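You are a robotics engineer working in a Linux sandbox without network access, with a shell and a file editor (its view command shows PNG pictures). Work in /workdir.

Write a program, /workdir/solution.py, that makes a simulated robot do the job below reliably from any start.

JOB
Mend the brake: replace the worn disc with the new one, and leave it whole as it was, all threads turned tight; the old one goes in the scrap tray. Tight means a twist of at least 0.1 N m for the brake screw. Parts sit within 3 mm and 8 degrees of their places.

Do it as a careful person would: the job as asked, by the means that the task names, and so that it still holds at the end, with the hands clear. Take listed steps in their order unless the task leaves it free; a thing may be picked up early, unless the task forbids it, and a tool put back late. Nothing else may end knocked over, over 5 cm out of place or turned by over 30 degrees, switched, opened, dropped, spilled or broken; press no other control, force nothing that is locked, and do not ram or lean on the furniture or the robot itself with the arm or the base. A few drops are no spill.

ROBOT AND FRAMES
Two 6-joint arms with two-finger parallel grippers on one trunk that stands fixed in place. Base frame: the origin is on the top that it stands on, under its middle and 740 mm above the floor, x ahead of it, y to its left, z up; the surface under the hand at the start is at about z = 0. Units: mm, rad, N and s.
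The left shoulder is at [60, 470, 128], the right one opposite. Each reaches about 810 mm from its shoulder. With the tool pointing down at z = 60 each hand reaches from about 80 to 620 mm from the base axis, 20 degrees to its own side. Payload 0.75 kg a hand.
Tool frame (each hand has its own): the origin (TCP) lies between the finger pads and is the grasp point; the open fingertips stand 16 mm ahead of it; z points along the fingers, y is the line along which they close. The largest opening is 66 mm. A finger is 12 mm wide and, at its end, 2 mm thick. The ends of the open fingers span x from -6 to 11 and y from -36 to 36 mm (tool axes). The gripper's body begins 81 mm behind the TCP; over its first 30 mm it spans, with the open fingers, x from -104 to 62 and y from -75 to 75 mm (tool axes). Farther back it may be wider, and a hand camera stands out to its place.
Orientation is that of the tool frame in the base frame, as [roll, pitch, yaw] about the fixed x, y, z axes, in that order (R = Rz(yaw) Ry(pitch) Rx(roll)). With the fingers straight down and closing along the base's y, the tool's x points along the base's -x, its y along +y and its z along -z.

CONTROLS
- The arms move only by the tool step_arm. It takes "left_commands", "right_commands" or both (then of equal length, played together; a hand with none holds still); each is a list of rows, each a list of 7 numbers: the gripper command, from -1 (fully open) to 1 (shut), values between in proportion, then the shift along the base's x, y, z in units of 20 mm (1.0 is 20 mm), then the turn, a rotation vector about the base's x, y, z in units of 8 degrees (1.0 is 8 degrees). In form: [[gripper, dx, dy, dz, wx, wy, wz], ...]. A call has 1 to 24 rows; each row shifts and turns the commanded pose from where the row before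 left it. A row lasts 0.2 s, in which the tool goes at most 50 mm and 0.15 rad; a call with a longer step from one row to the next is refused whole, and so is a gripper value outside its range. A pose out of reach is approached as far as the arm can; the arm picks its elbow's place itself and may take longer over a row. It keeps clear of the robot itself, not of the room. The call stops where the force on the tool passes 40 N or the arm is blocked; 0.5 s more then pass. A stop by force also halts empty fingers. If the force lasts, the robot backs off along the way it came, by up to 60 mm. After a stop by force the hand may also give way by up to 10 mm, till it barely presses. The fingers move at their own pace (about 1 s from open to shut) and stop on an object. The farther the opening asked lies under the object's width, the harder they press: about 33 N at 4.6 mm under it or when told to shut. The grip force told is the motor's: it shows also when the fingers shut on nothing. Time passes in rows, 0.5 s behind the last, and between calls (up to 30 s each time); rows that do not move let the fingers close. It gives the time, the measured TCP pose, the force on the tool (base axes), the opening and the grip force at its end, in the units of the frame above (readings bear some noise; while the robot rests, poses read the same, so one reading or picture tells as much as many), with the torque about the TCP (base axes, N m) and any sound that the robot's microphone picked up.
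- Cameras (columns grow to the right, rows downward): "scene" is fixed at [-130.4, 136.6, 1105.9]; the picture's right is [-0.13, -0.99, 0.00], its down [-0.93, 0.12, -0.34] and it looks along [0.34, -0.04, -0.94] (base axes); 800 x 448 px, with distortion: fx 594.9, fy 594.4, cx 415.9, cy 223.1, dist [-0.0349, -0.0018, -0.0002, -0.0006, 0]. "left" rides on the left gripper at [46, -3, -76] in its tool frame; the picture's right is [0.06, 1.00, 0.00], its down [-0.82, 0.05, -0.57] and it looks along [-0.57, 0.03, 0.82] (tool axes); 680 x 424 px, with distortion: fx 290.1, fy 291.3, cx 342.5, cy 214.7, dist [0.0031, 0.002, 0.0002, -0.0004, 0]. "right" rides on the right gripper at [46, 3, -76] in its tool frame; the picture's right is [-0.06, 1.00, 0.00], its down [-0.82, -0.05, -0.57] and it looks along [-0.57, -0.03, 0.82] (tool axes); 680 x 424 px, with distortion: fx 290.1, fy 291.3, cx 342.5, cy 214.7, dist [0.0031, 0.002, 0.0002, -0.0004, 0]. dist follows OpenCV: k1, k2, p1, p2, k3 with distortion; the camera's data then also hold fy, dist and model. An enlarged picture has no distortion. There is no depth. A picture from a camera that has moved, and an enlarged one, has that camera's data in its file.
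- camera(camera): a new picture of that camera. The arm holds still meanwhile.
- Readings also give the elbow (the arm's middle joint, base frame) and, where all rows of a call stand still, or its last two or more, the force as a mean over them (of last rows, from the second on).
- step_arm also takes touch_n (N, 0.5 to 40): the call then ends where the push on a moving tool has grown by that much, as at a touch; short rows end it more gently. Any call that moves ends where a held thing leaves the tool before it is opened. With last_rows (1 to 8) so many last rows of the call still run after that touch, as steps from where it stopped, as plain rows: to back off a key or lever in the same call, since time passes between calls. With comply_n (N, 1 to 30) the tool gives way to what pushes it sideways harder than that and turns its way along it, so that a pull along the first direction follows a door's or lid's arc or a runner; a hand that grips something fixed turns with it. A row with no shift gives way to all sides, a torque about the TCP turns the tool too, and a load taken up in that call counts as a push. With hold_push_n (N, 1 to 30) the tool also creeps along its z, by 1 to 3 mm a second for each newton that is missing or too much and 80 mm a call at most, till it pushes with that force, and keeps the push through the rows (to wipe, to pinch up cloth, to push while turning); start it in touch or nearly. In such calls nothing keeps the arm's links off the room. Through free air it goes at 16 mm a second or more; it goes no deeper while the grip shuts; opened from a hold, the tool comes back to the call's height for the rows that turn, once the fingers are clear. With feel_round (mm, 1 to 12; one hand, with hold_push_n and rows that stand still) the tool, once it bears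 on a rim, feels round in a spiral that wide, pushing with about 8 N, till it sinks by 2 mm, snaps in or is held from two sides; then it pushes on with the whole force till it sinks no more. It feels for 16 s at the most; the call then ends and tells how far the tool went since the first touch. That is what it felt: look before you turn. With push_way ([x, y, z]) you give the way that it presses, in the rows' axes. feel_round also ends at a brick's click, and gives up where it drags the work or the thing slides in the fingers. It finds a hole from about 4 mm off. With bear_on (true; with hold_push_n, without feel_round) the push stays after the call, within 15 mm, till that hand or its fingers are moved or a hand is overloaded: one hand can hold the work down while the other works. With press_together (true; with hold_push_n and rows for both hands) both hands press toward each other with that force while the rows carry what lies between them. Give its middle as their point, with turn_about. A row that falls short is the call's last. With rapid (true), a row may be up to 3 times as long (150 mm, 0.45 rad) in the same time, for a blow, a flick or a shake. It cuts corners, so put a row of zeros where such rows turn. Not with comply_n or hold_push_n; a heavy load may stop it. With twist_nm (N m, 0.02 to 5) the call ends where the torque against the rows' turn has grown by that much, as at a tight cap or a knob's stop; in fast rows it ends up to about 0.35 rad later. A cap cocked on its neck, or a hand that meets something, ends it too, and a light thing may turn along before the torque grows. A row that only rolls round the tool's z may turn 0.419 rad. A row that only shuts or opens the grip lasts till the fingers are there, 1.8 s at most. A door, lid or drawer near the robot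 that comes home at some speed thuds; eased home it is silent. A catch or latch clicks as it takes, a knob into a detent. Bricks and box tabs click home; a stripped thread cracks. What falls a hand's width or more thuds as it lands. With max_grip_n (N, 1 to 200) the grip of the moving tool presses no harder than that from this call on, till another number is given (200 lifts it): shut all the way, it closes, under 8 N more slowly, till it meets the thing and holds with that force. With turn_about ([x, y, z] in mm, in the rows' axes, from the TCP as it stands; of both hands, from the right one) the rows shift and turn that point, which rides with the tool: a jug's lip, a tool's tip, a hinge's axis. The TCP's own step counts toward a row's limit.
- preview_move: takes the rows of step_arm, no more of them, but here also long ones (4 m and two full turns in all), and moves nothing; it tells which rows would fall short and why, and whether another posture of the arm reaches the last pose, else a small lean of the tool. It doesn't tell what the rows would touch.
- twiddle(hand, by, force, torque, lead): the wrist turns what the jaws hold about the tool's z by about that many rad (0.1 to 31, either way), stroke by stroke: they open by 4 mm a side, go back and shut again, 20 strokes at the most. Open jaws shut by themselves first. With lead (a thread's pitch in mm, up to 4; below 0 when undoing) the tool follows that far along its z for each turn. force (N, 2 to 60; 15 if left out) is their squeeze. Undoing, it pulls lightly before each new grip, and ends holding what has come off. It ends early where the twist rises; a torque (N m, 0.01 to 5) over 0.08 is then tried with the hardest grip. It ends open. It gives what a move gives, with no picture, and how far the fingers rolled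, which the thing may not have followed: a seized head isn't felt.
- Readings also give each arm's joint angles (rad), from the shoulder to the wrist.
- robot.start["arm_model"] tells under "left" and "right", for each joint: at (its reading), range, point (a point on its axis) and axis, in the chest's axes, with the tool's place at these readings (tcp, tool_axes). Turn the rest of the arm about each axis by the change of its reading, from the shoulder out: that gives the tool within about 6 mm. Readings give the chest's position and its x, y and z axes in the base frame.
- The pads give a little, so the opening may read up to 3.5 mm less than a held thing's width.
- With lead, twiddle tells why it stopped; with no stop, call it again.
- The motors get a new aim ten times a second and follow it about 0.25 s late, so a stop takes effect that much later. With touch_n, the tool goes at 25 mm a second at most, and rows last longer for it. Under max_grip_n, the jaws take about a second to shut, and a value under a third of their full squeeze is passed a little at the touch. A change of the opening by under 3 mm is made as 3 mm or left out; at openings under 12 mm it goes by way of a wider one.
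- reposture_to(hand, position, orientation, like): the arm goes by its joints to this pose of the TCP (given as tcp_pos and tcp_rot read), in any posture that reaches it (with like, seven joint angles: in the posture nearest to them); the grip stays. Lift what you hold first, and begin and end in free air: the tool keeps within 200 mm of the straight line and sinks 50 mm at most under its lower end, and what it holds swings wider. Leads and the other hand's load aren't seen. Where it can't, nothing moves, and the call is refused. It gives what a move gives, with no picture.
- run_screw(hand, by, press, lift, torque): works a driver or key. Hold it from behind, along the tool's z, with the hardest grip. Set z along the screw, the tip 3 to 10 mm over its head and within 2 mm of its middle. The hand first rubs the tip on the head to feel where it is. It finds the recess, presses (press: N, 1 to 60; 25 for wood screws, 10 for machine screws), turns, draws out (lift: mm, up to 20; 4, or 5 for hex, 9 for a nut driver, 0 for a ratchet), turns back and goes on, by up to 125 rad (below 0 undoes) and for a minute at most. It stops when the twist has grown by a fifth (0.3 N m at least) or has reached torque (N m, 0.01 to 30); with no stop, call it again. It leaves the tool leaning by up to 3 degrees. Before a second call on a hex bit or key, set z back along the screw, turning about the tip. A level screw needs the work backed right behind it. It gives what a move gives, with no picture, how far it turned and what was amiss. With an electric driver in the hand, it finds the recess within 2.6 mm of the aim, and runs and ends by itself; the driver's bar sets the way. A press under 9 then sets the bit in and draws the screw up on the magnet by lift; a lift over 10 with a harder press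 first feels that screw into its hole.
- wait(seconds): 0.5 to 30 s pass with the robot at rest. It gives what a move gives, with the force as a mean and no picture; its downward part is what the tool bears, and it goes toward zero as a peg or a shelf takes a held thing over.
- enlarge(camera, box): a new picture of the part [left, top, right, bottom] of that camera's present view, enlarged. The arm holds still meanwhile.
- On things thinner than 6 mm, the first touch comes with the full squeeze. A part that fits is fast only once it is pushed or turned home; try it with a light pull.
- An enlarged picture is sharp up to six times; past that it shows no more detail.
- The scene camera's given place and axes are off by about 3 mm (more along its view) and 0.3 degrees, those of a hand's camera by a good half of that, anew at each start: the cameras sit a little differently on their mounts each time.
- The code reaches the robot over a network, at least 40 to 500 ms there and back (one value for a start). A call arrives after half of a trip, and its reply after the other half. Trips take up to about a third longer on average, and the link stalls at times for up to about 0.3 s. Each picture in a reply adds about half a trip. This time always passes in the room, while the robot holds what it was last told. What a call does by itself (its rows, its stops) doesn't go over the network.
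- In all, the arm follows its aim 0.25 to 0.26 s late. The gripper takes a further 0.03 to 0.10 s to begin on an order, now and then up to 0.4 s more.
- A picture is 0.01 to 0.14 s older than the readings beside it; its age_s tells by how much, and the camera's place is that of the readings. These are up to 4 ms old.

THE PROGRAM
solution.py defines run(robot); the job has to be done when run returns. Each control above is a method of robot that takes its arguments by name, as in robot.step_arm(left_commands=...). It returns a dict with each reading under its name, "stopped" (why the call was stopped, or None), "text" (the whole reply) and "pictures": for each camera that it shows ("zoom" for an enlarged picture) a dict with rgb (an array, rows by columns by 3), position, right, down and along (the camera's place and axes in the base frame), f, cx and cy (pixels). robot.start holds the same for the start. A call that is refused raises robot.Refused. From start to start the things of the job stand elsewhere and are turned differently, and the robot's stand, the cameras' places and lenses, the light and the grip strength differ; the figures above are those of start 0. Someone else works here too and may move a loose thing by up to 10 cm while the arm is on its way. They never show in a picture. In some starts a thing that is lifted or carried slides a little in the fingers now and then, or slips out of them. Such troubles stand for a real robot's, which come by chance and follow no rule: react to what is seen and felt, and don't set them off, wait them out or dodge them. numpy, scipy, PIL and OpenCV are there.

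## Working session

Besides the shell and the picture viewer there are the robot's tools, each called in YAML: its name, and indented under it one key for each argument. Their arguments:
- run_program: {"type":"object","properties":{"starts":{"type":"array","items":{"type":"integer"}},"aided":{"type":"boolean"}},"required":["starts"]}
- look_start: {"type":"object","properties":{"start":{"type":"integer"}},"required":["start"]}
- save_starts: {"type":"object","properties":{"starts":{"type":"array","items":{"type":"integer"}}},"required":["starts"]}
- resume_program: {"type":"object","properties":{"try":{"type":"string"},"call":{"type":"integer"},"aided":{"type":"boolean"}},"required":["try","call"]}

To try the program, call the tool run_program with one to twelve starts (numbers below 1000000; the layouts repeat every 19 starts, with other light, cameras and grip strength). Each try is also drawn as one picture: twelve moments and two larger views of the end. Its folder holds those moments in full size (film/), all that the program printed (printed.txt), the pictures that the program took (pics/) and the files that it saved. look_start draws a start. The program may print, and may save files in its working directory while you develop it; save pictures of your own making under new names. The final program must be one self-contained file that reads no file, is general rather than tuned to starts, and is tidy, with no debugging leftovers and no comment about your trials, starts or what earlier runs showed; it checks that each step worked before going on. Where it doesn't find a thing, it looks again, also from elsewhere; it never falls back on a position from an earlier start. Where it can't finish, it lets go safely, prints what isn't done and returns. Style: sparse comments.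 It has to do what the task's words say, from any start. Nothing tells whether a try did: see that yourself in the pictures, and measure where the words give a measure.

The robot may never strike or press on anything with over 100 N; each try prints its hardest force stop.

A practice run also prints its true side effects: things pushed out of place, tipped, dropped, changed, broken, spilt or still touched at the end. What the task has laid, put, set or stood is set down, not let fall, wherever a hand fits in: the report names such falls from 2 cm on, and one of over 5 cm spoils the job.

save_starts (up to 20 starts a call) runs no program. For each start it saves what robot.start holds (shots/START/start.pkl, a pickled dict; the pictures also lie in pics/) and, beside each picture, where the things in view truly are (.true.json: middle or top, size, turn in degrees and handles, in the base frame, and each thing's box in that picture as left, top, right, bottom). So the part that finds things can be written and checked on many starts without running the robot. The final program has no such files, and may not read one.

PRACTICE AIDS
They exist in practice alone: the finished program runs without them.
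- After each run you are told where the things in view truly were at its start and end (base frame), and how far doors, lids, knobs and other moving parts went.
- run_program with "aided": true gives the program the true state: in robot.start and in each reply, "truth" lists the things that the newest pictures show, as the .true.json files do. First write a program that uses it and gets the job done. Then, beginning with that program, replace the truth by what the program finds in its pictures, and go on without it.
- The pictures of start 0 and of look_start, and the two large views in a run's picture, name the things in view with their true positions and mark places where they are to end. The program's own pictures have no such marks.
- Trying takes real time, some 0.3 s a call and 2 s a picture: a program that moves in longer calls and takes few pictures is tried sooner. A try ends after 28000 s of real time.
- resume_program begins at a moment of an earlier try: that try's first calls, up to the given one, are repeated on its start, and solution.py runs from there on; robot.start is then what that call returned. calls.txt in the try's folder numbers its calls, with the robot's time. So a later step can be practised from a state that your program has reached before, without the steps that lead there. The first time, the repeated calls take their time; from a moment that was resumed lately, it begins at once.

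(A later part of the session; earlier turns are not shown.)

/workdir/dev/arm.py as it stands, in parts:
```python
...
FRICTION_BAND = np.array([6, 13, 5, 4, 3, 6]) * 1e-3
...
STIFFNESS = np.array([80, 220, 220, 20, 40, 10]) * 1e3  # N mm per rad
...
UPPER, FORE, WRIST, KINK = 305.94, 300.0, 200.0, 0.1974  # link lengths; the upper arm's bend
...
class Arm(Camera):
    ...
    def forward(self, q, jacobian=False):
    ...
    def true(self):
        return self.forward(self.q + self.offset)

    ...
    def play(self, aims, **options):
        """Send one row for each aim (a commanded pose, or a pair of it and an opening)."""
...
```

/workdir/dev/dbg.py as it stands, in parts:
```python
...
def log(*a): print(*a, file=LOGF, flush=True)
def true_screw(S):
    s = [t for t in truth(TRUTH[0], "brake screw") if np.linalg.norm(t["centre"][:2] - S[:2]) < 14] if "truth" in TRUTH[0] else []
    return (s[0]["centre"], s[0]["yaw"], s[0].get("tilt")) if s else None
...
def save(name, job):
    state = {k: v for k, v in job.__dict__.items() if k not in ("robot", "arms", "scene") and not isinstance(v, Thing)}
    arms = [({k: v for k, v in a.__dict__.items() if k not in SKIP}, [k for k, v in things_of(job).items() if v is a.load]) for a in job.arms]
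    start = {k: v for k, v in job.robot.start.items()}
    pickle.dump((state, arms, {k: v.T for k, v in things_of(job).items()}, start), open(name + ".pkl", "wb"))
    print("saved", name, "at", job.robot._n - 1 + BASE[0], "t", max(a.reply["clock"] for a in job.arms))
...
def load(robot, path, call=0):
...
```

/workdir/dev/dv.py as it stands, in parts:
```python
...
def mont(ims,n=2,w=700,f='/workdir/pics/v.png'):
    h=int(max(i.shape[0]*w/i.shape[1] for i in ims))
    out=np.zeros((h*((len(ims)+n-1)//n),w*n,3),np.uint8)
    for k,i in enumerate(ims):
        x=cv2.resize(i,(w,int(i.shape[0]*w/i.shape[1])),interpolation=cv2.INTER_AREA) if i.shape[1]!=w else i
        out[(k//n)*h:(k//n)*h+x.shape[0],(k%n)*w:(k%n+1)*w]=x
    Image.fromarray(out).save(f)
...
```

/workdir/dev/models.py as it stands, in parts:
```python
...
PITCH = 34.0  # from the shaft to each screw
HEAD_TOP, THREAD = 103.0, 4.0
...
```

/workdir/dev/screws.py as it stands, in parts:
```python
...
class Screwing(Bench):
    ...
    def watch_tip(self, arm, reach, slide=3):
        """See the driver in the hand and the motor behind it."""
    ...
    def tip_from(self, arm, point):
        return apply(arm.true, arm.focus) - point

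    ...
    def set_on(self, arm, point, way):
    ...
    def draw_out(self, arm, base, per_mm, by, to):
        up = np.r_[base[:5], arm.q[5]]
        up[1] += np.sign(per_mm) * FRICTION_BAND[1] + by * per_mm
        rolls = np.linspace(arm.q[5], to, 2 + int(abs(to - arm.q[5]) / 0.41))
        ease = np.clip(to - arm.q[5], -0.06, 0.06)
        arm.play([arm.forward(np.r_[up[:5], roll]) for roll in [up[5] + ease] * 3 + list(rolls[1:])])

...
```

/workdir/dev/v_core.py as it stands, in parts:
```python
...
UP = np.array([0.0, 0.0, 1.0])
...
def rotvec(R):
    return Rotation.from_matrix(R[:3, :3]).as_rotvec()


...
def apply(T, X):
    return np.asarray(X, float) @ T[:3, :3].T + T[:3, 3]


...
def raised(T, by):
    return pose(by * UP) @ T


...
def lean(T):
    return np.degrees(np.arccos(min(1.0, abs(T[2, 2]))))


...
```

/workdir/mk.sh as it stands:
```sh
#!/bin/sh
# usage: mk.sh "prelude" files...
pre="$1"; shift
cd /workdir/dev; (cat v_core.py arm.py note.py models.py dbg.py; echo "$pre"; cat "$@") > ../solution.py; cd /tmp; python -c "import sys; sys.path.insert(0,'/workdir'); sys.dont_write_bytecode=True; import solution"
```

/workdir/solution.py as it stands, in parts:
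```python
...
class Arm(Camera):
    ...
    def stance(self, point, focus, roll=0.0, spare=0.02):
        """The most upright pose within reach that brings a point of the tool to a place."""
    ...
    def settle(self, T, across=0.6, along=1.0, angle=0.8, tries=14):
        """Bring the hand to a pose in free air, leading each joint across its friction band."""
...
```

View /workdir/pics/v.png

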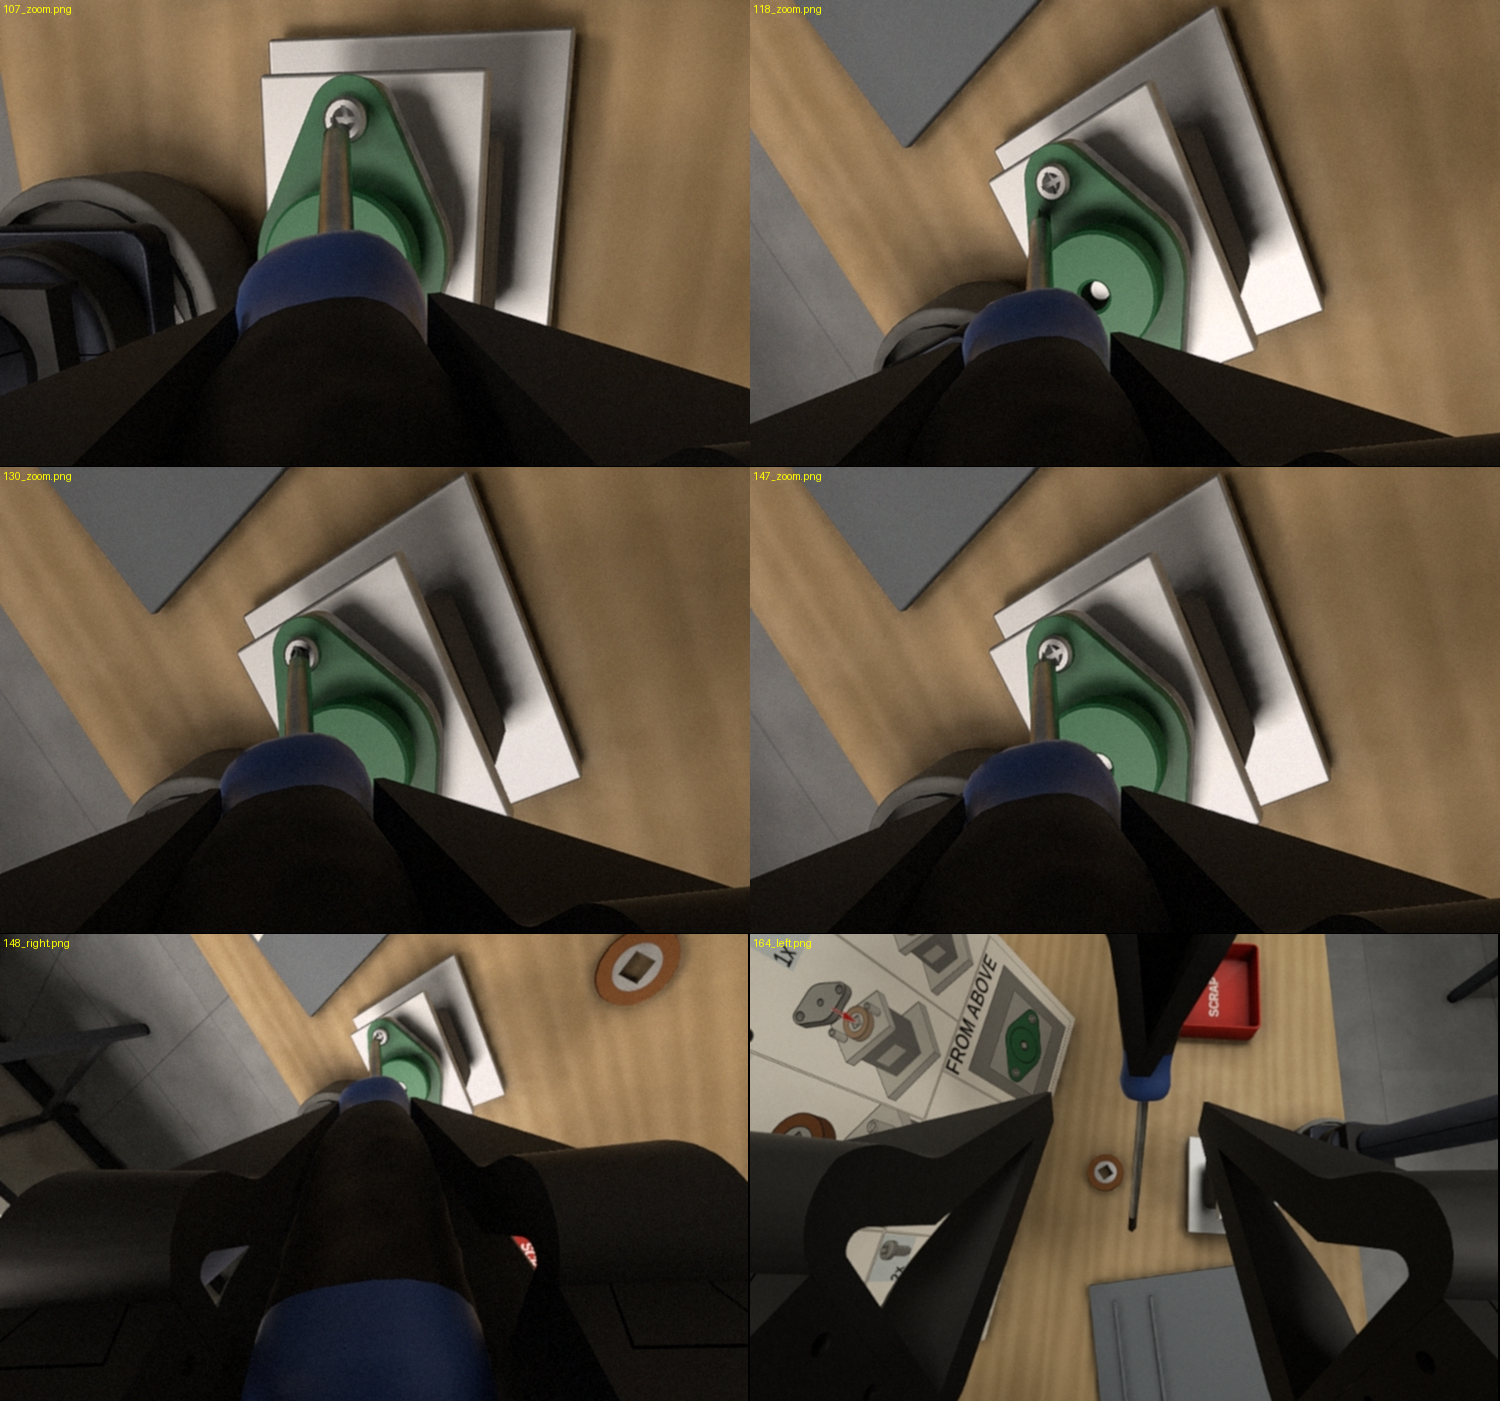

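```bash
cd /workdir; cat > /tmp/c.py <<'E'
import sys; sys.path.insert(0,'dev')
from dv import *
P='runs/045_start18/pics/'
ims=[]
for n,(u,v) in [('125',(300,175)),('130',(272,168)),('151',(272,168)),('156',(272,168)),('147',(275,168)),('107',(310,110))]:
    im=np.array(Image.open(P+n+'_zoom.png').convert('RGB'))
    g=(im[...,1].astype(int)>1.35*im[...,0])
    c=im[v-45:v+45,u-45:u+45]
    ims.append(cv2.resize(c,None,fx=4,fy=4,interpolation=cv2.INTER_CUBIC))
mont(ims,3,360)
E
python /tmp/c.py; cat dev/x18.py; cat runs/041_start9/log.txt 2>/dev/null | cut -c1-150 | head -40; cut -c1-170 runs/041_start9/printed.txt | head -40
```

```text
def rolls(a, N, to, step=0.41):
    """pure rolls of aim N until joint 6 is at to"""
    by = a.spin * (to - a.solve(N, a.q)[5])
    return [rolled(N, r) for r in np.linspace(0, by, int(abs(by) / step) + 2)]

def run(robot):
    n = START
    job = load(robot, PATH, n, CALL); robot = job.robot; a = job.arms[1]; M = job.motor; end = END
    def at(z):
        R = a.true[:3, :3]; return pose(apply(M, (34 * end, 0, z)) - R @ job.G[:3, 3], R)
    def rep(tag):
        log(tag, "tip", apply(inv(M), apply(a.true, a.focus)) - (34 * end, 0, 0), "F", a.force, "tw %.2f" % a.twist, "q6 %.2f" % a.q[5], a.stopped, a.reply["clock"])
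    if FIRST:
        T = screw_pose(a, M, end, job.G, 0.04); a.focus = job.G[:3, 3]
        log("pose lean", lean(T), a.reach(T), a.travel(raised(T, 25), 125, [job.G[None, :3, 3]]))
        both(job, a, end, 25); a.settle(at(112), 0.6, 1.0, 1.5)
    for k, way in enumerate((1, -1, -1, -1, 1, 1, 1)):
        a.play(rolls(a, a.neutral, -way * a.spin * 2.95)); both(job, a, end, 6)
        a.settle(at(106), 0.6, 1.0, 2.5); both(job, a, end, 0)
        a.settle(at(106), 0.6, 1.0, 2.5)
        a.follow([at(z) for z in (104, 102, 100, 98)]); rep("down")
        P = rolls(a, a.aim, way * a.spin * 2.95, 0.41 if way < 0 else 0.25)
        a.play(P + P[-1:], **(dict(twist_nm=0.16) if way > 0 else {})); rep("rolled %d" % way)
        both(job, a, end, 0)
        a.follow([at(z) for z in (102, 105, 108, 110)]); rep("up")
    pickle.dump(LOG, open('LOG.pkl', 'wb'))
pose lean 7.000000000000076 [1.28 0.29 1.11 0.05 1.77 0.  ] True
both 0.93 0.59 tip [ -0.52   1.51 153.75] hand [ 0.44  0.21 -0.63] [-0.12  0.13 -0.07]
   tip at [  1.42  -1.37 126.79] lean 7.0 (96.0, -129.0) 137.8 w 27.9
both 0.87 0.80 tip [ -0.31   0.82 154.21] hand [ 0.48  0.62 -1.66] [ 0.8  -0.45  0.26]
   tip at [  0.55   2.05 110.35] lean 6.7 (96.0, -129.0) 154.7 w 27.9
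both 0.87 0.75 tip [ -0.44   0.85 154.4 ] hand [-0.07  0.09  0.1 ] [-0.03 -0.06 -0.26]
   tip at [  0.28   0.17 106.67] lean 6.9 (96.0, -129.0) 162.1 w 27.9
down tip [ -4.72  -1.04 106.06] F [ 1.8  5.2 10.9] tw 0.04 q6 -2.94 None 164.6
rolled 1 tip [ -5.06   1.15 103.33] F [1.2 0.3 0.5] tw -0.01 q6 2.94 None 171.6
both 0.85 0.64 tip [ -1.06   2.   154.43] hand [ 0.14 -0.05 -0.19] [-0.01  0.04 -0.04]
   tip at [ -5.09   2.58 102.95] lean 6.9 (96.0, -133.0) 171.6 w 27.9
up tip [ -2.21   2.9  107.73] F [-0.7 -4.8 -5.3] tw 0.03 q6 2.95 None 174.2
both 0.83 0.59 tip [  1.83   2.24 154.31] hand [ 0.05  0.1  -0.03] [ 0.06  0.06 -0.04]
   tip at [ -6.6    0.71 108.41] lean 7.0 (96.0, -133.0) 175.3 w 27.9
both 0.83 0.73 tip [  1.54   2.34 154.43] hand [-0.54 -0.24  0.59] [ 0.15 -0.09  0.02]
   tip at [  0.32  -0.47 106.23] lean 7.4 (96.0, -133.0) 178.1 w 27.9
down tip [ -3.32  -1.05 104.37] F [1.6 6.3 7.9] tw 0.09 q6 2.95 None 180.6
rolled -1 tip [ -3.42   2.36 103.54] F [1.  4.2 5.1] tw 0.04 q6 -2.95 None 184.8
both 0.83 0.51 tip [  1.17   1.32 154.45] hand [ 0.32  0.35 -0.1 ] [-0.18  0.04  0.17]
   tip at [ -3.44   1.41 103.55] lean 7.3 (97.0, 153.0) 184.8 w 27.9
up tip [ -0.91   1.87 107.69] F [-0.4 -3.6 -3.9] tw -0.04 q6 -2.95 None 187.3
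both 0.86 0.75 tip [  1.74   0.02 154.67] hand [ 0.04  0.22 -0.05] [-0.03  0.12 -0.44]
   tip at [ -3.4   -1.09 107.78] lean 7.5 (97.0, 154.0) 191.3 w 27.9
both 0.83 0.64 tip [  1.18   0.11 154.32] hand [-0.09 -0.12  0.26] [-0.25  0.12  0.27]
   tip at [  0.15   0.65 106.89] lean 7.4 (97.0, 154.0) 194.1 w 27.9
down tip [ -3.26  -1.11 104.96] F [1.9 5.5 8.8] tw 0.03 q6 2.93 None 197.5
rolled -1 tip [ -0.88   0.63 104.49] F [ 0.9 -0.7  5.2] tw 0.04 q6 -2.94 None 201.6
both 0.85 0.77 tip [  1.19  -0.49 154.47] hand [ 0.06  0.18 -0.11] [ 0.34 -0.32  0.14]
   tip at [ -1.01  -0.04 104.31] lean 7.6 (97.0, 63.0) 201.6 w 27.9
up tip [  1.91   1.37 109.87] F [-1.5 -6.1 -5.7] tw -0.09 q6 -2.95 None 204.2
both 0.88 0.71 tip [  0.39  -0.28 154.27] hand [ 0.18 -0.1   0.33] [-0.3   0.27 -0.43]
   tip at [  3.67   1.37 110.11] lean 7.6 (97.0, 64.0) 208.1 w 27.9
both 0.85 0.75 tip [  1.19  -0.27 154.39] hand [-0.03  0.24 -0.42] [ 0.24 -0.08  0.39]
   tip at [ -1.11  -0.39 105.44] lean 7.5 (97.0, 64.0) 210.9 w 27.9
down tip [ -3.08  -1.41 105.37] F [1.4 5.1 9.7] tw 0.04 q6 2.93 None 215.4
rolled -1 tip [ -1.55   0.27 104.92] F [ 0.2 -1.7  4.8] tw 0.11 q6 -2.94 None 219.6
both 0.86 0.74 tip [  0.96  -0.68 154.42] hand [-0.13 -0.29  0.07] [-0.04 -0.13  0.09]
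   tip at [ -0.98  -0.05 105.02] lean 7.8 (98.0, -27.0) 219.6 w 27.9
up tip [  2.    -0.38 109.66] F [-1.8 -7.  -4.8] tw -0.03 q6 -2.95 None 222.1
both 0.81 0.67 tip [  0.99  -0.36 154.18] hand [ 0.28 -0.11  0.5 ] [-0.33  0.22 -0.06]
   settle unsettled [ 0.1   0.21 -0.54] [ 0.33  0.16 -0.11] bias [  0.94 -18.6   -4.93   2.75  -3.99   1.3 ]
```

View /workdir/pics/v.png

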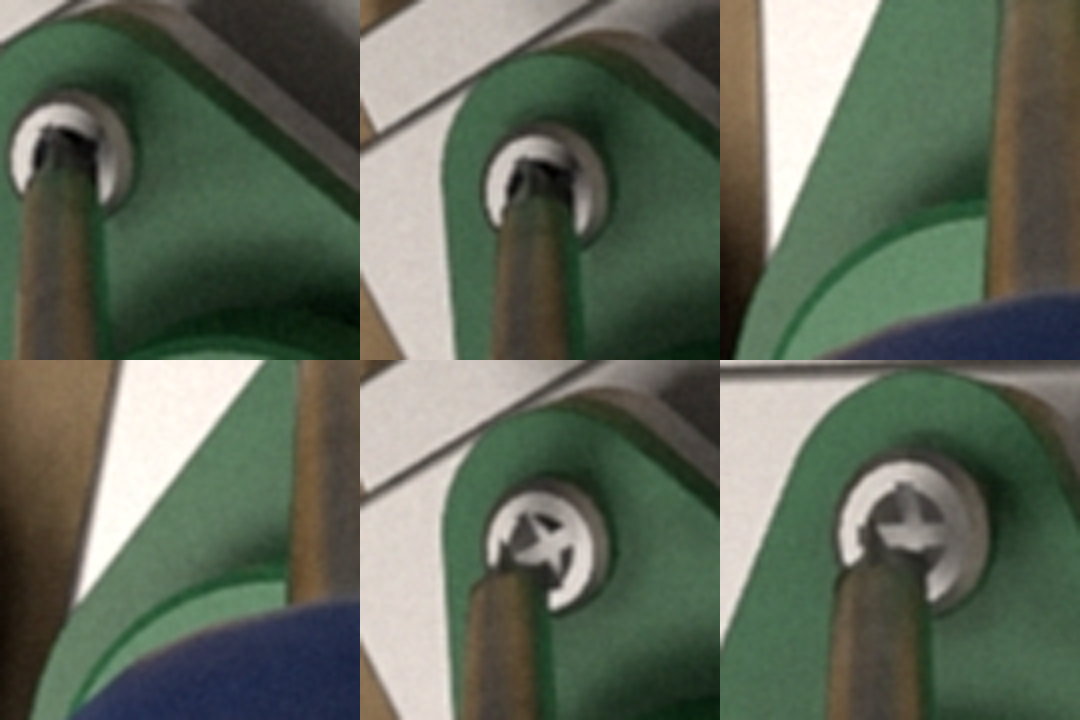

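```bash
cd /workdir; cat > /tmp/c.py <<'E'
import numpy as np, pickle, sys
sys.path.insert(0,'/workdir'); sys.dont_write_bytecode=True
L=[(146,-77,-109),(253,-59,-100),(189,-62,-55),(163,96,98),(125,18,-95),(165,-39,-108),(230,48,139),(144,2,-140),(151,-54,-131),(171,-14,-129),(130,51,68),(240,-23,-45),(189,84,120),(144,-50,-112),(143,27,100),(173,19,127),(153,-14,-76),(179,-75,-58),(112,29,-92)]
for i,(x,y,a) in enumerate(L):
    s=1 if i in (3,6,10,12,14,15) else -1
    out=[]
    for side in (s,-s):
      for e in (1,-1):
        px,py=x+34*e*np.cos(np.radians(a)),y+34*e*np.sin(np.radians(a))
        short=(470-side*py)*np.cos(1.335)-(px-60)*np.sin(1.335)
        out.append(np.degrees(np.arcsin(max(0,short)/332)))
    print(i,np.round(out,1))
for f in ('045_start18/taken','045_start9/surveyed','045_start10/surveyed'):
    st=pickle.load(open('runs/'+f+'.pkl','rb'))
    print(f,[np.round(a[0]['offset']*1000,0) for a in st[1]])
E
python /tmp/c.py; grep -rh "body" runs/0[23]*/printed.txt | cut -c1-260 | sort | uniq | head -8
```

```text
0 [ 2.   0.9 10.8  4.5]
1 [0. 0. 0. 0.]
2 [0. 0. 0. 2.]
3 [0.  0.  7.7 3.4]
4 [7.9 9.7 9.2 5.5]
5 [0.2 0.  6.  0. ]
6 [0. 0. 0. 0.]
7 [ 8.5  1.4 10.1  0. ]
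8 [ 4.2  0.  10.7  1.1]
9 [2.3 0.  5.6 0. ]
10 [ 1.7  8.6  8.4 10.2]
11 [0. 0. 0. 0.]
12 [0.  0.  4.7 0. ]
13 [ 3.7  2.  10.3  3.5]
14 [3.6 4.3 8.5 3.8]
15 [1.6 0.  5.3 0. ]
16 [0.1 5.5 3.9 4. ]
17 [0.  0.1 0.1 3.9]
18 [10.3 12.7 10.7  7.5]
045_start18/taken [array([ -9., -43.,  35., -10.,  22.,  -3.]), array([-11.,  42., -78.,  49.,  39.,  10.])]
045_start9/surveyed [array([ 14., -27.,  45.,   7., -55., -13.]), array([ 28.,  44., -85.,  16.,  36., 162.])]
045_start10/surveyed [array([ 29.,  -6.,   7., -36., -41., -13.]), array([ 21.,   8., -44.,  -2.,   6.,  71.])]
   !! 132.9 None ["right hand out of reach, approached as far as the arm can: row 2 (row 2: the arm would meet the robot's body; short by 0.0 mm and 0.052 rad)"]
   !! 211.4 None ["right hand out of reach, approached as far as the arm can: row 5 (row 5: the arm would meet the robot's body; short by 1.0 mm and 0.314 rad)"]
   !! 220.6 None ["right hand out of reach, approached as far as the arm can: row 1 (row 1: the arm would meet the robot's body; short by 17.0 mm and 0.035 rad)"]
   !! 222.3 None ["right hand out of reach, approached as far as the arm can: row 5 (row 5: the arm would meet the robot's body; short by 0.0 mm and 0.367 rad)"]
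   !! 223.5 None ["right hand out of reach, approached as far as the arm can: row 1 (row 1: the arm would meet the robot's body; short by 7.0 mm and 0.017 rad)"]
   !! 226.9 None ["right hand out of reach, approached as far as the arm can: row 1 (row 1: the arm would meet the robot's body; short by 14.0 mm and 0.035 rad)"]
   !! 228.0 None ["right hand out of reach, approached as far as the arm can: row 2 (row 2: the arm would meet the robot's body; short by 1.0 mm and 0.192 rad)"]
   !! 228.8 None ["right hand out of reach, approached as far as the arm can: row 1 (row 1: the arm would meet the robot's body; short by 11.0 mm and 0.035 rad)"]
```

```bash
cd /workdir; cat > dev/x21.py <<'E'


class Job(Screwing):
    pass


def limit(arm):
    lo, hi = 1.25, 1.45
    for _ in range(7):
        mid = (lo + hi) / 2
        T = raised(arm.forward(np.r_[mid, arm.q[1:]]), 0)
        row = [1, *(T[:3, 3] - arm.aim[:3, 3]) / 20, *np.degrees(rotvec(T[:3, :3] @ arm.aim[:3, :3].T)) / 8]
        text = arm.robot.preview_move(**{arm.side + "_commands": [[float(x) for x in row]]})["text"]
        if "body" in text or "short" in text: hi = mid
        else: lo = mid
    log("limit", lo, hi, text[:300])
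    return lo


def run(robot):
    global SWING
    job = load(robot, "045_start18/taken", 74)
    arm = job.arms[1]
    SWING = (-1.08, 1.34)
    screw = apply(job.motor.T, (PITCH, 0, HEAD_TOP))
    def rep(tag): log(tag, "tip", job.tip_from(arm, screw), "F", arm.force, "tw %.2f" % arm.twist, "q1 %.3f q6 %.2f" % (arm.q[0], arm.q[5]), "lean %.1f" % lean(arm.true), bool(arm.stopped), arm.reply["clock"])
    job.set_on(arm, screw + 4 * UP, -1)
    limit(arm)
    rep("hover")
    J, base = arm.leverage, arm.q + arm.bias
    per_mm = 1 / J[2, 1]
    down = base + J[:3].T @ arm.true[:3, 2] * 14 / STIFFNESS
    down[1] += np.sign(-per_mm) * FRICTION_BAND[1] - 8 * per_mm
    arm.play([arm.forward(q) for q in ((base + down) / 2, down, down, down, down)]); rep("seat")
    job.watch_tip(arm, 0); rep("seen")
    job.draw_out(arm, base, per_mm, 3, arm.q[5])
    job.watch_tip(arm, 0); rep("up")
    save("seated", job)
E
./mk.sh "" bench.py screws.py x21.py
```

```text
(no output)
```

resume_program:
  try: "045_start18"
  call: 74
  aided: true

```text
start 18: the program ran to its end; ended at 145 s after 32 calls; force stops 0; side effects: br driver is still touched; picture: runs/046_start18/film.png
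truly, at the start (base frame, mm): joint motor middle [112.0, 29.0, 52.0], turned -92.0 degrees; new disc middle [265.0, 15.0, 4.0], turned -145.0 degrees; pressure plate middle [112.0, 29.0, 88.0], turned -92.0 degrees; green magnet housing middle [112.0, 29.0, 102.0], turned -92.0 degrees; brake screw middle [113.0, 63.0, 96.0], turned -92.0 degrees; brake screw middle [111.0, -5.0, 96.0], turned -92.0 degrees; worn disc middle [112.0, 29.0, 80.0], turned -92.0 degrees; scrap tray top [120.0, -241.0, 4.0], turned -92.0 degrees; brake leaflet middle [450.0, -12.0, 133.0], turned -101.0 degrees; cross screwdriver middle [213.0, 262.0, 24.0], turned -81.0 degrees; scrap tray middle [120.0, -241.0, 15.0], turned -92.0 degrees; repair board middle [134.0, 250.0, 9.0], turned -81.0 degrees
truly, at the end (base frame, mm): joint motor middle [112.0, 29.0, 52.0], turned -92.0 degrees; new disc middle [265.0, 15.0, 4.0], turned -145.0 degrees; pressure plate middle [112.0, 29.0, 88.0], turned -92.0 degrees; green magnet housing middle [112.0, 29.0, 102.0], turned -92.0 degrees; brake screw middle [113.0, 63.0, 96.0], turned -91.0 degrees; brake screw middle [111.0, -5.0, 96.0], turned -92.0 degrees; worn disc middle [112.0, 29.0, 80.0], turned -92.0 degrees; scrap tray top [120.0, -241.0, 4.0], turned -92.0 degrees; cross screwdriver middle [131.0, 39.0, 207.0], turned 141.0 degrees; repair board middle [134.0, 250.0, 9.0], turned -81.0 degrees; brake leaflet middle [450.0, -12.0, 133.0], turned -101.0 degrees; scrap tray middle [120.0, -241.0, 15.0], turned -92.0 degrees
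saved seated at 106 t 144.3
```

```bash
cd /workdir; cut -c1-400 runs/046_start18/log.txt
```

```text
  driver 0.94 169 [  4.01   0.61 135.    -1.22  -0.41 -14.91] roll 1 w 22.8 127.9
  fit motor 0.92 201 [108.48  38.97  88.38] [-1.93 -0.58 -1.62] [-0.33  0.56 -0.38]
  driver 0.95 184 [  3.78   0.69 134.84  -1.12  -0.37 -15.07] roll -0 w 22.8 129.8
  fit motor 0.72 212 [110.59  40.04  90.48] [0.18 0.5  0.48] [ 0.2  -0.39 -0.06]
  driver 0.93 190 [  4.71   0.68 135.06  -1.38  -0.31 -14.81] roll -1 w 22.8 134.9
  fit motor 0.92 302 [111.    39.67  93.81] [0.59 0.12 3.81] [0.27 0.39 0.08]
limit 1.3406250000000002 1.3421875 right hand would fall short: row 1 (row 1: the arm would meet the robot's body; short by 4.0 mm and 0.0 rad; no clear posture reaches the last pose from here; it does with the tool turned by [0.175, 0.192, 0.0] rad about the base axes)
hover tip [-0.17 -0.57  2.8 ] F [-2.  -6.9 -5.5] tw -0.07 q1 1.319 q6 2.91 lean 17.8 False 139.3
seat tip [-0.41 -0.47 -1.33] F [ 2.61 -7.02 16.87] tw 0.11 q1 1.320 q6 2.91 lean 17.6 False 142.2
  driver 0.94 191 [  6.4    0.79 134.27  -1.26  -0.31 -15.53] roll 1 w 22.8 142.2
  fit motor 0.90 294 [110.2   39.73  89.89] [-0.22  0.18 -0.11] [ 0.03 -0.04 -0.1 ]
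seen tip [ 0.06  0.87 -0.19] F [ 2.61 -7.02 16.87] tw 0.11 q1 1.320 q6 2.91 lean 17.5 False 142.2
  driver 0.91 191 [  6.58   0.8  134.44  -1.4   -0.4  -15.34] roll -0 w 22.8 144.3
  fit motor 0.91 297 [110.52  39.32  89.71] [ 0.11 -0.23 -0.29] [-0.02  0.08  0.12]
up tip [0.16 1.09 7.08] F [ 0.52  0.99 -3.73] tw -0.07 q1 1.320 q6 2.91 lean 17.7 False 144.3
```

```bash
cd /workdir; cat > dev/x22.py <<'E'


class Job(Screwing):
    def press(self, arm, screw, force, depth=1.0):
        """Aims that lower the tip into the funnel, then bring the wrist's axis over it and press."""
        J, base = arm.leverage, arm.q + arm.bias
        per_mm = 1 / J[2, 1]
        down = base + J[:3].T @ arm.true[:3, 2] * 4 / STIFFNESS
        down[1] += np.sign(-per_mm) * FRICTION_BAND[1] - (self.tip_from(arm, screw)[2] + depth) * per_mm
        aside = arm.true[:3, :2] @ arm.focus[:2]
        aside -= arm.true[:3, 2] * aside[2] / arm.true[2, 2] * 0
        shift = np.linalg.lstsq(J[:3, [0, 1, 2]], aside, rcond=None)[0]
        firm = down + J[:3].T @ arm.true[:3, 2] * (force - 4) / STIFFNESS
        firm[:3] += shift + FRICTION_BAND[:3] * np.clip(shift / 0.004, -1, 1) * (1, 0, 1)
        firm[0] = min(firm[0], 1.339); down[0] = min(down[0], 1.339)
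        return base, per_mm, [(base + down) / 2, down, down, firm, firm]


def run(robot):
    global SWING
    job = load(robot, "046_start18/seated", 106)
    arm = job.arms[1]
    SWING = (-1.08, 1.34)
    screw = apply(job.motor.T, (PITCH, 0, HEAD_TOP))
    def rep(tag): log(tag, "tip", job.tip_from(arm, screw), "F", arm.force, "tw %.2f" % arm.twist, "q1 %.3f q6 %.2f" % (arm.q[0], arm.q[5]), "lean %.1f" % lean(arm.true), "w", arm.width, bool(arm.stopped), arm.reply["clock"])
    for force, way in PLAN:
        log("== force", force, "way", way)
        for k in range(2):
            T = arm.stance(screw + 3.5 * UP, arm.focus, arm.spin * arm.q[5], 0.02)
            arm.settle(T, 0.6, 1.5, 1.5, 8)
            if k == 0: job.watch_tip(arm, 0)
        rep("hover")
        hover = job.tip_from(arm, screw)[2]
        base, per_mm, aims = job.press(arm, screw, force)
        arm.play([arm.forward(q) for q in aims]); rep("down")
        firm = aims[-1]
        for part in range(3):
            to = arm.q[5] + way * arm.spin * (1.0 if part < 2 else 1.5)
            arm.play([arm.forward(np.r_[firm[:5], r]) for r in np.linspace(arm.q[5], to, 8)[1:]], **(dict(twist_nm=0.12) if way > 0 else {}))
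            rep("  part")
            if arm.stopped: break
        job.watch_tip(arm, 0); rep("seen  "); log("      truth", true_screw(screw))
        job.draw_out(arm, base, per_mm, 6 - hover, arm.q[5] - way * arm.spin * 0.5)
E
./mk.sh "PLAN=[(12,-1),(12,1),(12,-1),(12,1)]" bench.py screws.py x22.py; sed -i 's/np.linalg.norm(t\["centre"\]\[:2\] - S\[:2\]) < 14/np.linalg.norm(t["centre"][:2] - S[:2]) < 22/' dev/dbg.py solution.py
```

```text
(no output)
```

resume_program:
  try: "046_start18"
  call: 106
  aided: true

```text
start 18: the program crashed; ended at 199 s after 55 calls; force stops 0; side effects: br driver is still touched; picture: runs/047_start18/film.png
truly, at the start (base frame, mm): joint motor middle [112.0, 29.0, 52.0], turned -92.0 degrees; new disc middle [265.0, 15.0, 4.0], turned -145.0 degrees; pressure plate middle [112.0, 29.0, 88.0], turned -92.0 degrees; green magnet housing middle [112.0, 29.0, 102.0], turned -92.0 degrees; brake screw middle [113.0, 63.0, 96.0], turned -92.0 degrees; brake screw middle [111.0, -5.0, 96.0], turned -92.0 degrees; worn disc middle [112.0, 29.0, 80.0], turned -92.0 degrees; scrap tray top [120.0, -241.0, 4.0], turned -92.0 degrees; brake leaflet middle [450.0, -12.0, 133.0], turned -101.0 degrees; cross screwdriver middle [213.0, 262.0, 24.0], turned -81.0 degrees; scrap tray middle [120.0, -241.0, 15.0], turned -92.0 degrees; repair board middle [134.0, 250.0, 9.0], turned -81.0 degrees
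truly, at the end (base frame, mm): joint motor middle [112.0, 29.0, 52.0], turned -92.0 degrees; new disc middle [265.0, 15.0, 4.0], turned -145.0 degrees; pressure plate middle [112.0, 29.0, 88.0], turned -92.0 degrees; green magnet housing middle [112.0, 29.0, 102.0], turned -92.0 degrees; brake screw middle [113.0, 63.0, 96.0], turned -85.0 degrees; brake screw middle [111.0, -5.0, 96.0], turned -92.0 degrees; worn disc middle [112.0, 29.0, 80.0], turned -92.0 degrees; scrap tray top [120.0, -241.0, 4.0], turned -92.0 degrees; cross screwdriver middle [132.0, 41.0, 200.0], turned 147.0 degrees; repair board middle [134.0, 250.0, 9.0], turned -81.0 degrees; brake leaflet middle [450.0, -12.0, 133.0], turned -101.0 degrees; scrap tray middle [120.0, -241.0, 15.0], turned -92.0 degrees
   settle unsettled [-0.56  0.01 -2.11] [-1.23  0.49  0.29] bias [  0.3  -30.61   6.29  -0.86 -13.8   -0.95]
   !! 181.5 None ["right hand out of reach, approached as far as the arm can: row 5 (row 5: the arm would meet the robot's body; short by 1.0 mm and 0.209 rad)"]
   !! 183.0 None ["right hand out of reach, approached as far as the arm can: row 1 (row 1: the arm would meet the robot's body; short by 14.0 mm and 0.07 rad)"]
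   !! 190.1 None ["right hand out of reach, approached as far as the arm can: row 1 (row 1: the arm would meet the robot's body; short by 13.0 mm and 0.035 rad)"]
   !! 198.7 None ["right hand out of reach, approached as far as the arm can: row 2 (row 2: the arm would meet the robot's body; short by 0.0 mm and 0.087 rad)"]
Traceback (most recent call last):
  File "solution.py", line 1186, in run
    arm.play([arm.forward(np.r_[firm[:5], r]) for r in np.linspace(arm.q[5], to, 8)[1:]], **(dict(twist_nm=0.12) if way > 0 else {}))
    ~~~~~~~~^^^^^^^^^^^^^^^^^^^^^^^^^^^^^^^^^^^^^^^^^^^^^^^^^^^^^^^^^^^^^^^^^^^^^^^^^^^^^^^^^^^^^^^^^^^^^^^^^^^^^^^^^^^^^^^^^^^^^^^^^
  File "solution.py", line 591, in play
    self.take(self.robot.step_arm(**{self.side + "_commands": rows}, **options))
              ~~~~~~~~~~~~~~~~~~~^^^^^^^^^^^^^^^^^^^^^^^^^^^^^^^^^^^^^^^^^^^^^^
  File "solution.py", line 829, in g
    o = f(*a, **kw)
Refused: row 1 steps farther than a row can; nothing moved
```

```bash
cd /workdir; grep -v "fit motor" runs/047_start18/log.txt | cut -c1-150
```

```text
== force 12 way -1
  driver 0.93 193 [  6.94   0.84 134.68  -1.59  -0.44 -15.08] roll 0 w 22.8 147.8
hover tip [0.02 0.27 4.98] F [ 4.3 11.6  2.8] tw 0.06 q1 1.321 q6 2.90 lean 17.8 w 22.8 False 147.8
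down tip [0.78 3.91 0.79] F [ 0.2 -9.6 10.9] tw 0.09 q1 1.320 q6 2.90 lean 17.8 w 22.8 False 150.2
  part tip [-3.14  3.98  1.75] F [ 2.4 -7.8 13.2] tw 0.03 q1 1.314 q6 1.91 lean 18.2 w 22.8 False 152.3
  part tip [-4.66 -0.84  0.12] F [ 1.6 -2.6  9.2] tw 0.23 q1 1.314 q6 0.92 lean 18.2 w 22.8 False 154.3
  part tip [ 1.69 -7.5  -1.59] F [ 1.6 -7.8 12.1] tw 0.03 q1 1.316 q6 -0.57 lean 17.9 w 22.8 False 156.4
  driver 0.85 100 [  0.92   0.96 136.38  -1.78  -0.39 -13.59] roll 1 w 22.8 156.4
seen   tip [-0.32 -2.33 -3.09] F [ 1.6 -7.8 12.1] tw 0.03 q1 1.316 q6 -0.57 lean 17.1 w 22.8 False 156.4
      truth ([113.0, 63.0, 96.0], 3.0, 0)
== force 12 way 1
  driver 0.83 94 [ -1.28   0.37 135.46  -1.06  -0.25 -14.54] roll -1 w 22.8 166.0
hover tip [ 0.31 -0.26  5.44] F [-1.9 -6.3 -1.9] tw 0.06 q1 1.316 q6 -0.10 lean 17.9 w 22.8 False 172.8
down tip [-0.76 -0.35 -2.91] F [ 1.4 -9.2 11.1] tw -0.05 q1 1.318 q6 -0.10 lean 17.5 w 22.8 False 174.5
  part tip [-0.35  0.09 -2.99] F [ 2.3 -8.7 11.5] tw -0.11 q1 1.318 q6 0.89 lean 17.7 w 22.8 False 177.3
  part tip [ 0.73  0.86 -2.76] F [ 2.  -8.8  9.8] tw -0.05 q1 1.317 q6 1.88 lean 18.0 w 22.8 False 179.8
  part tip [ 1.18 -0.13 -3.27] F [ 3.9 -0.2 16.6] tw -0.09 q1 1.317 q6 2.74 lean 17.9 w 22.8 False 181.5
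  driver 0.97 180 [ -0.8   -0.98 133.67  -0.32  -0.19 -16.33] roll 0 w 22.8 181.5
seen   tip [0.53 1.14 0.16] F [ 3.9 -0.2 16.6] tw -0.09 q1 1.317 q6 2.74 lean 17.1 w 22.8 False 181.5
      truth ([113.0, 63.0, 96.0], -86.0, 0)
== force 12 way -1
  driver 0.94 177 [  2.76   0.08 133.12  -0.52  -0.25 -16.84] roll 0 w 22.4 190.1
hover tip [-0.29 -0.36  3.73] F [-1.3 -1.8 -3.3] tw 0.09 q1 1.337 q6 2.77 lean 16.6 w 22.4 False 196.0
down tip [0.83 1.67 0.54] F [ 0.  -9.7 11.8] tw -0.04 q1 1.332 q6 2.77 lean 16.7 w 22.8 False 197.6
  part tip [0.83 2.14 0.49] F [-0.8 -5.  14.9] tw 0.07 q1 1.331 q6 2.57 lean 16.5 w 22.4 False 198.7
```

```bash
cd /workdir; python - <<'E'
s=open('dev/x22.py').read()
i=s.index('def run(robot)')
s=s[:i].replace('1.339','1.337')+'''def run(robot):
    global SWING
    job = load(robot, "046_start18/seated", 106)
    arm = job.arms[1]
    SWING = (-1.08, 1.34)
    def rep(tag): log(tag, "tip", job.tip_from(arm, screw), "F", arm.force, "tw %.2f" % arm.twist, "q1 %.3f q6 %.2f" % (arm.q[0], arm.q[5]), "lean %.1f" % lean(arm.true), "w", arm.width, bool(arm.stopped), arm.reply["clock"])
    last = 1
    for end, force, way in PLAN:
        screw = apply(job.motor.T, (end * PITCH, 0, HEAD_TOP))
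        log("== end", end, "force", force, "way", way)
        if end != last: job.set_on(arm, screw + 4 * UP, way)
        last = end
        job.watch_tip(arm, 0)
        arm.settle(arm.stance(screw + 3.5 * UP, arm.focus, arm.spin * arm.q[5], 0.02), 0.6, 2.0, 2.0, 6)
        hover = job.tip_from(arm, screw)[2]
        base, per_mm, aims = job.press(arm, screw, force)
        arm.play([arm.forward(q) for q in aims]); rep("down")
        firm = aims[-1]
        for part in range(3):
            to = np.clip(arm.q[5] + way * arm.spin * 0.9, -2.9, 2.9)
            arm.play([arm.forward(np.r_[firm[:5], r]) for r in np.linspace(arm.q[5], to, 8)[1:]])
            rep("  part")
        job.watch_tip(arm, 0); rep("seen  "); log("      truth", true_screw(screw))
        job.draw_out(arm, base, per_mm, 6 - hover, 0.0)
'''
open('dev/x22.py','w').write(s)
E
./mk.sh "PLAN=[(1,12,-1),(1,12,1),(1,18,1),(1,24,1),(-1,12,-1),(-1,12,1),(-1,12,1),(-1,18,1)]" bench.py screws.py x22.py
```

```text
(no output)
```

resume_program:
  try: "046_start18"
  call: 106
  aided: true

```text
start 18: the program crashed; ended at 202 s after 50 calls; force stops 0; side effects: br driver is still touched; picture: runs/048_start18/film.png
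truly, at the start (base frame, mm): joint motor middle [112.0, 29.0, 52.0], turned -92.0 degrees; new disc middle [265.0, 15.0, 4.0], turned -145.0 degrees; pressure plate middle [112.0, 29.0, 88.0], turned -92.0 degrees; green magnet housing middle [112.0, 29.0, 102.0], turned -92.0 degrees; brake screw middle [113.0, 63.0, 96.0], turned -92.0 degrees; brake screw middle [111.0, -5.0, 96.0], turned -92.0 degrees; worn disc middle [112.0, 29.0, 80.0], turned -92.0 degrees; scrap tray top [120.0, -241.0, 4.0], turned -92.0 degrees; brake leaflet middle [450.0, -12.0, 133.0], turned -101.0 degrees; cross screwdriver middle [213.0, 262.0, 24.0], turned -81.0 degrees; scrap tray middle [120.0, -241.0, 15.0], turned -92.0 degrees; repair board middle [134.0, 250.0, 9.0], turned -81.0 degrees
truly, at the end (base frame, mm): joint motor middle [112.0, 29.0, 52.0], turned -92.0 degrees; new disc middle [265.0, 15.0, 4.0], turned -145.0 degrees; pressure plate middle [112.0, 29.0, 88.0], turned -92.0 degrees; green magnet housing middle [112.0, 29.0, 102.0], turned -92.0 degrees; brake screw middle [113.0, 63.0, 96.0], turned -158.0 degrees; brake screw middle [111.0, -5.0, 96.0], turned -92.0 degrees; worn disc middle [112.0, 29.0, 80.0], turned -92.0 degrees; scrap tray top [120.0, -241.0, 4.0], turned -92.0 degrees; cross screwdriver middle [137.0, 40.0, 198.0], turned 150.0 degrees; repair board middle [134.0, 250.0, 9.0], turned -81.0 degrees; brake leaflet middle [450.0, -12.0, 133.0], turned -101.0 degrees; scrap tray middle [120.0, -241.0, 15.0], turned -92.0 degrees
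   settle unsettled [0.41 0.66 0.15] [ 0.33  0.22 -0.03] bias [  0.25 -30.13   2.01   1.5  -12.29  -4.37]
Traceback (most recent call last):
  File "solution.py", line 1189, in run
    job.draw_out(arm, base, per_mm, 6 - hover, 0.0)
    ~~~~~~~~~~~~^^^^^^^^^^^^^^^^^^^^^^^^^^^^^^^^^^^
  File "solution.py", line 1130, in draw_out
    arm.play([arm.forward(np.r_[up[:5], roll]) for roll in [up[5] + ease] * 3 + list(rolls[1:])])
    ~~~~~~~~^^^^^^^^^^^^^^^^^^^^^^^^^^^^^^^^^^^^^^^^^^^^^^^^^^^^^^^^^^^^^^^^^^^^^^^^^^^^^^^^^^^^^
  File "solution.py", line 591, in play
    self.take(self.robot.step_arm(**{self.side + "_commands": rows}, **options))
              ~~~~~~~~~~~~~~~~~~~^^^^^^^^^^^^^^^^^^^^^^^^^^^^^^^^^^^^^^^^^^^^^^
  File "solution.py", line 829, in g
    o = f(*a, **kw)
Refused: row 1 steps farther than a row can; nothing moved
```

```bash
cd /workdir; grep -v "fit motor" runs/048_start18/log.txt | cut -c1-130
```

```text
== end 1 force 12 way -1
  driver 0.95 199 [  7.05   0.79 134.75  -1.63  -0.38 -14.99] roll -0 w 22.8 144.7
down tip [ 1.15  3.36 -0.15] F [  2.  -10.4  12.1] tw 0.06 q1 1.320 q6 2.91 lean 17.4 w 22.8 False 149.0
  part tip [-2.37  4.42  1.24] F [ 2.  -3.5 11.6] tw 0.05 q1 1.314 q6 2.01 lean 17.9 w 22.8 False 151.1
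  part tip [-4.58  0.33 -0.1 ] F [ 4.7  3.9 16.6] tw 0.11 q1 1.313 q6 1.12 lean 18.0 w 22.8 False 153.1
  part tip [-2.9  -4.46 -0.98] F [ 4.4  2.8 14.6] tw 0.11 q1 1.312 q6 0.23 lean 18.2 w 22.8 False 155.2
  driver 0.90 139 [  3.27   0.51 135.52  -1.61  -0.4  -14.4 ] roll 0 w 22.8 155.2
seen   tip [-1.46 -1.69 -1.74] F [ 4.4  2.8 14.6] tw 0.11 q1 1.312 q6 0.23 lean 17.7 w 22.8 False 155.2
      truth ([113.0, 63.0, 96.0], -19.0, 0)
== end 1 force 12 way 1
  driver 0.93 137 [  0.12   0.62 135.25  -1.04  -0.4  -14.74] roll 0 w 22.8 157.3
down tip [-1.3  -1.49 -1.24] F [ 4.1  2.4 16.3] tw 0.00 q1 1.317 q6 0.01 lean 17.6 w 22.8 False 165.0
  part tip [-1.31 -0.52 -1.51] F [ 3.8  1.7 17. ] tw -0.05 q1 1.317 q6 0.90 lean 17.7 w 22.8 False 167.1
  part tip [-2.38  1.09 -1.56] F [ 3.9  1.8 15.8] tw -0.33 q1 1.320 q6 1.78 lean 17.9 w 22.8 False 169.2
  part tip [-0.74  2.13 -1.09] F [ 2.9 -0.1 14.8] tw -0.07 q1 1.321 q6 2.68 lean 17.8 w 22.8 False 171.2
  driver 0.92 168 [ -0.67   0.59 135.4   -1.04  -0.38 -14.6 ] roll 2 w 22.8 171.2
seen   tip [0.08 2.96 1.9 ] F [ 2.9 -0.1 14.8] tw -0.07 q1 1.321 q6 2.68 lean 17.2 w 22.8 False 171.2
      truth ([113.0, 63.0, 96.0], -135.0, 0)
== end 1 force 18 way 1
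  driver 0.90 125 [ -1.33   0.5  134.57  -0.54  -0.33 -15.42] roll -1 w 22.8 174.7
down tip [-0.68 -0.68 -0.39] F [ 2.7 -6.2 17.8] tw 0.04 q1 1.317 q6 0.02 lean 17.3 w 22.8 False 179.8
  part tip [ 1.75  1.19 -1.11] F [ 3.4 -5.2 19.4] tw -0.75 q1 1.314 q6 0.89 lean 17.5 w 22.8 False 181.8
  part tip [ 3.69  0.01 -1.99] F [ 4.5  0.7 23.1] tw -0.08 q1 1.312 q6 1.79 lean 17.5 w 22.8 False 183.9
  part tip [ 1.72 -0.58 -1.96] F [ 3.7 -8.1 22.3] tw -0.09 q1 1.317 q6 2.68 lean 17.4 w 22.8 False 186.0
  driver 0.96 177 [  0.22  -1.2  132.9   -0.31  -0.2  -17.1 ] roll 2 w 22.8 186.0
seen   tip [ 0.09  0.95 -0.26] F [ 3.7 -8.1 22.3] tw -0.09 q1 1.317 q6 2.68 lean 17.5 w 22.8 False 186.0
      truth ([113.0, 63.0, 96.0], -142.0, 0)
== end 1 force 24 way 1
  driver 0.88 115 [ -0.38  -1.11 132.58  -0.1   -0.19 -17.41] roll 0 w 22.4 189.6
down tip [ 1.55  0.   -0.3 ] F [ 4.2 -5.  30.4] tw 0.01 q1 1.313 q6 0.02 lean 17.9 w 22.4 False 194.9
  part tip [ 6.25  1.53 -2.55] F [ 5.8 -3.9 22.4] tw -0.62 q1 1.302 q6 0.90 lean 18.2 w 22.4 False 197.0
  part tip [ 8.5  -4.3  -4.57] F [ 4.7 -7.3 24.2] tw -0.13 q1 1.296 q6 1.79 lean 17.7 w 22.4 False 199.2
  part tip [ 2.63 -5.01 -3.54] F [ 4.  -9.9 26. ] tw -0.22 q1 1.303 q6 2.68 lean 17.8 w 22.4 False 201.3
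  driver 0.96 179 [  5.23  -2.34 130.52  -1.04   0.2  -19.33] roll -3 w 22.4 201.3
seen   tip [ 0.31  0.52 -0.3 ] F [ 4.  -9.9 26. ] tw -0.22 q1 1.303 q6 2.68 lean 17.9 w 22.4 False 201.3
      truth ([113.0, 63.0, 96.0], -158.0, 0)
```

```bash
cd /workdir
ls runs/045_start9/pics/*.png runs/045_start10/pics/*.png | tr '\n' ' '; tail -12 runs/045_start10/calls.txt | cut -c1-200; cat runs/045_start10/printed.txt | head -8 | cut -c1-300
```

```text
runs/045_start10/pics/000_left.png runs/045_start10/pics/000_right.png runs/045_start10/pics/000_scene.png runs/045_start10/pics/003_scene.png runs/045_start10/pics/004_zoom.png runs/045_start10/pics/008_zoom.png runs/045_start10/pics/009_zoom.png runs/045_start10/pics/016_zoom.png runs/045_start10/pics/017_zoom.png runs/045_start10/pics/021_scene.png runs/045_start10/pics/022_zoom.png runs/045_start10/pics/023_zoom.png runs/045_start10/pics/024_zoom.png runs/045_start10/pics/028_right.png runs/045_start10/pics/031_right.png runs/045_start9/pics/000_left.png runs/045_start9/pics/000_right.png runs/045_start9/pics/000_scene.png runs/045_start9/pics/003_scene.png runs/045_start9/pics/004_zoom.png runs/045_start9/pics/008_zoom.png runs/045_start9/pics/009_zoom.png runs/045_start9/pics/016_zoom.png runs/045_start9/pics/017_zoom.png runs/045_start9/pics/021_scene.png runs/045_start9/pics/022_zoom.png runs/045_start9/pics/023_zoom.png runs/045_start9/pics/024_zoom.png runs/045_start9/pics/028_left.png 23 36.3 s camera
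24 37.8 s step_arm
25 38.6 s step_arm
26 38.6 s camera
27 39.9 s step_arm
28 40.8 s step_arm
29 41.6 s step_arm
30 42.5 s step_arm
31 43.2 s step_arm
32 44.0 s step_arm
33 45.0 s step_arm
34 46.1 s step_arm
saved surveyed at 20 t 27.7
   !! 45.0 stopped in row 1 (right hand): the force on the tool passed its limit at 44 N (the readings are from after the stop); the commanded pose is now the measured one []
Traceback (most recent call last):
  File "solution.py", line 1159, in run
```

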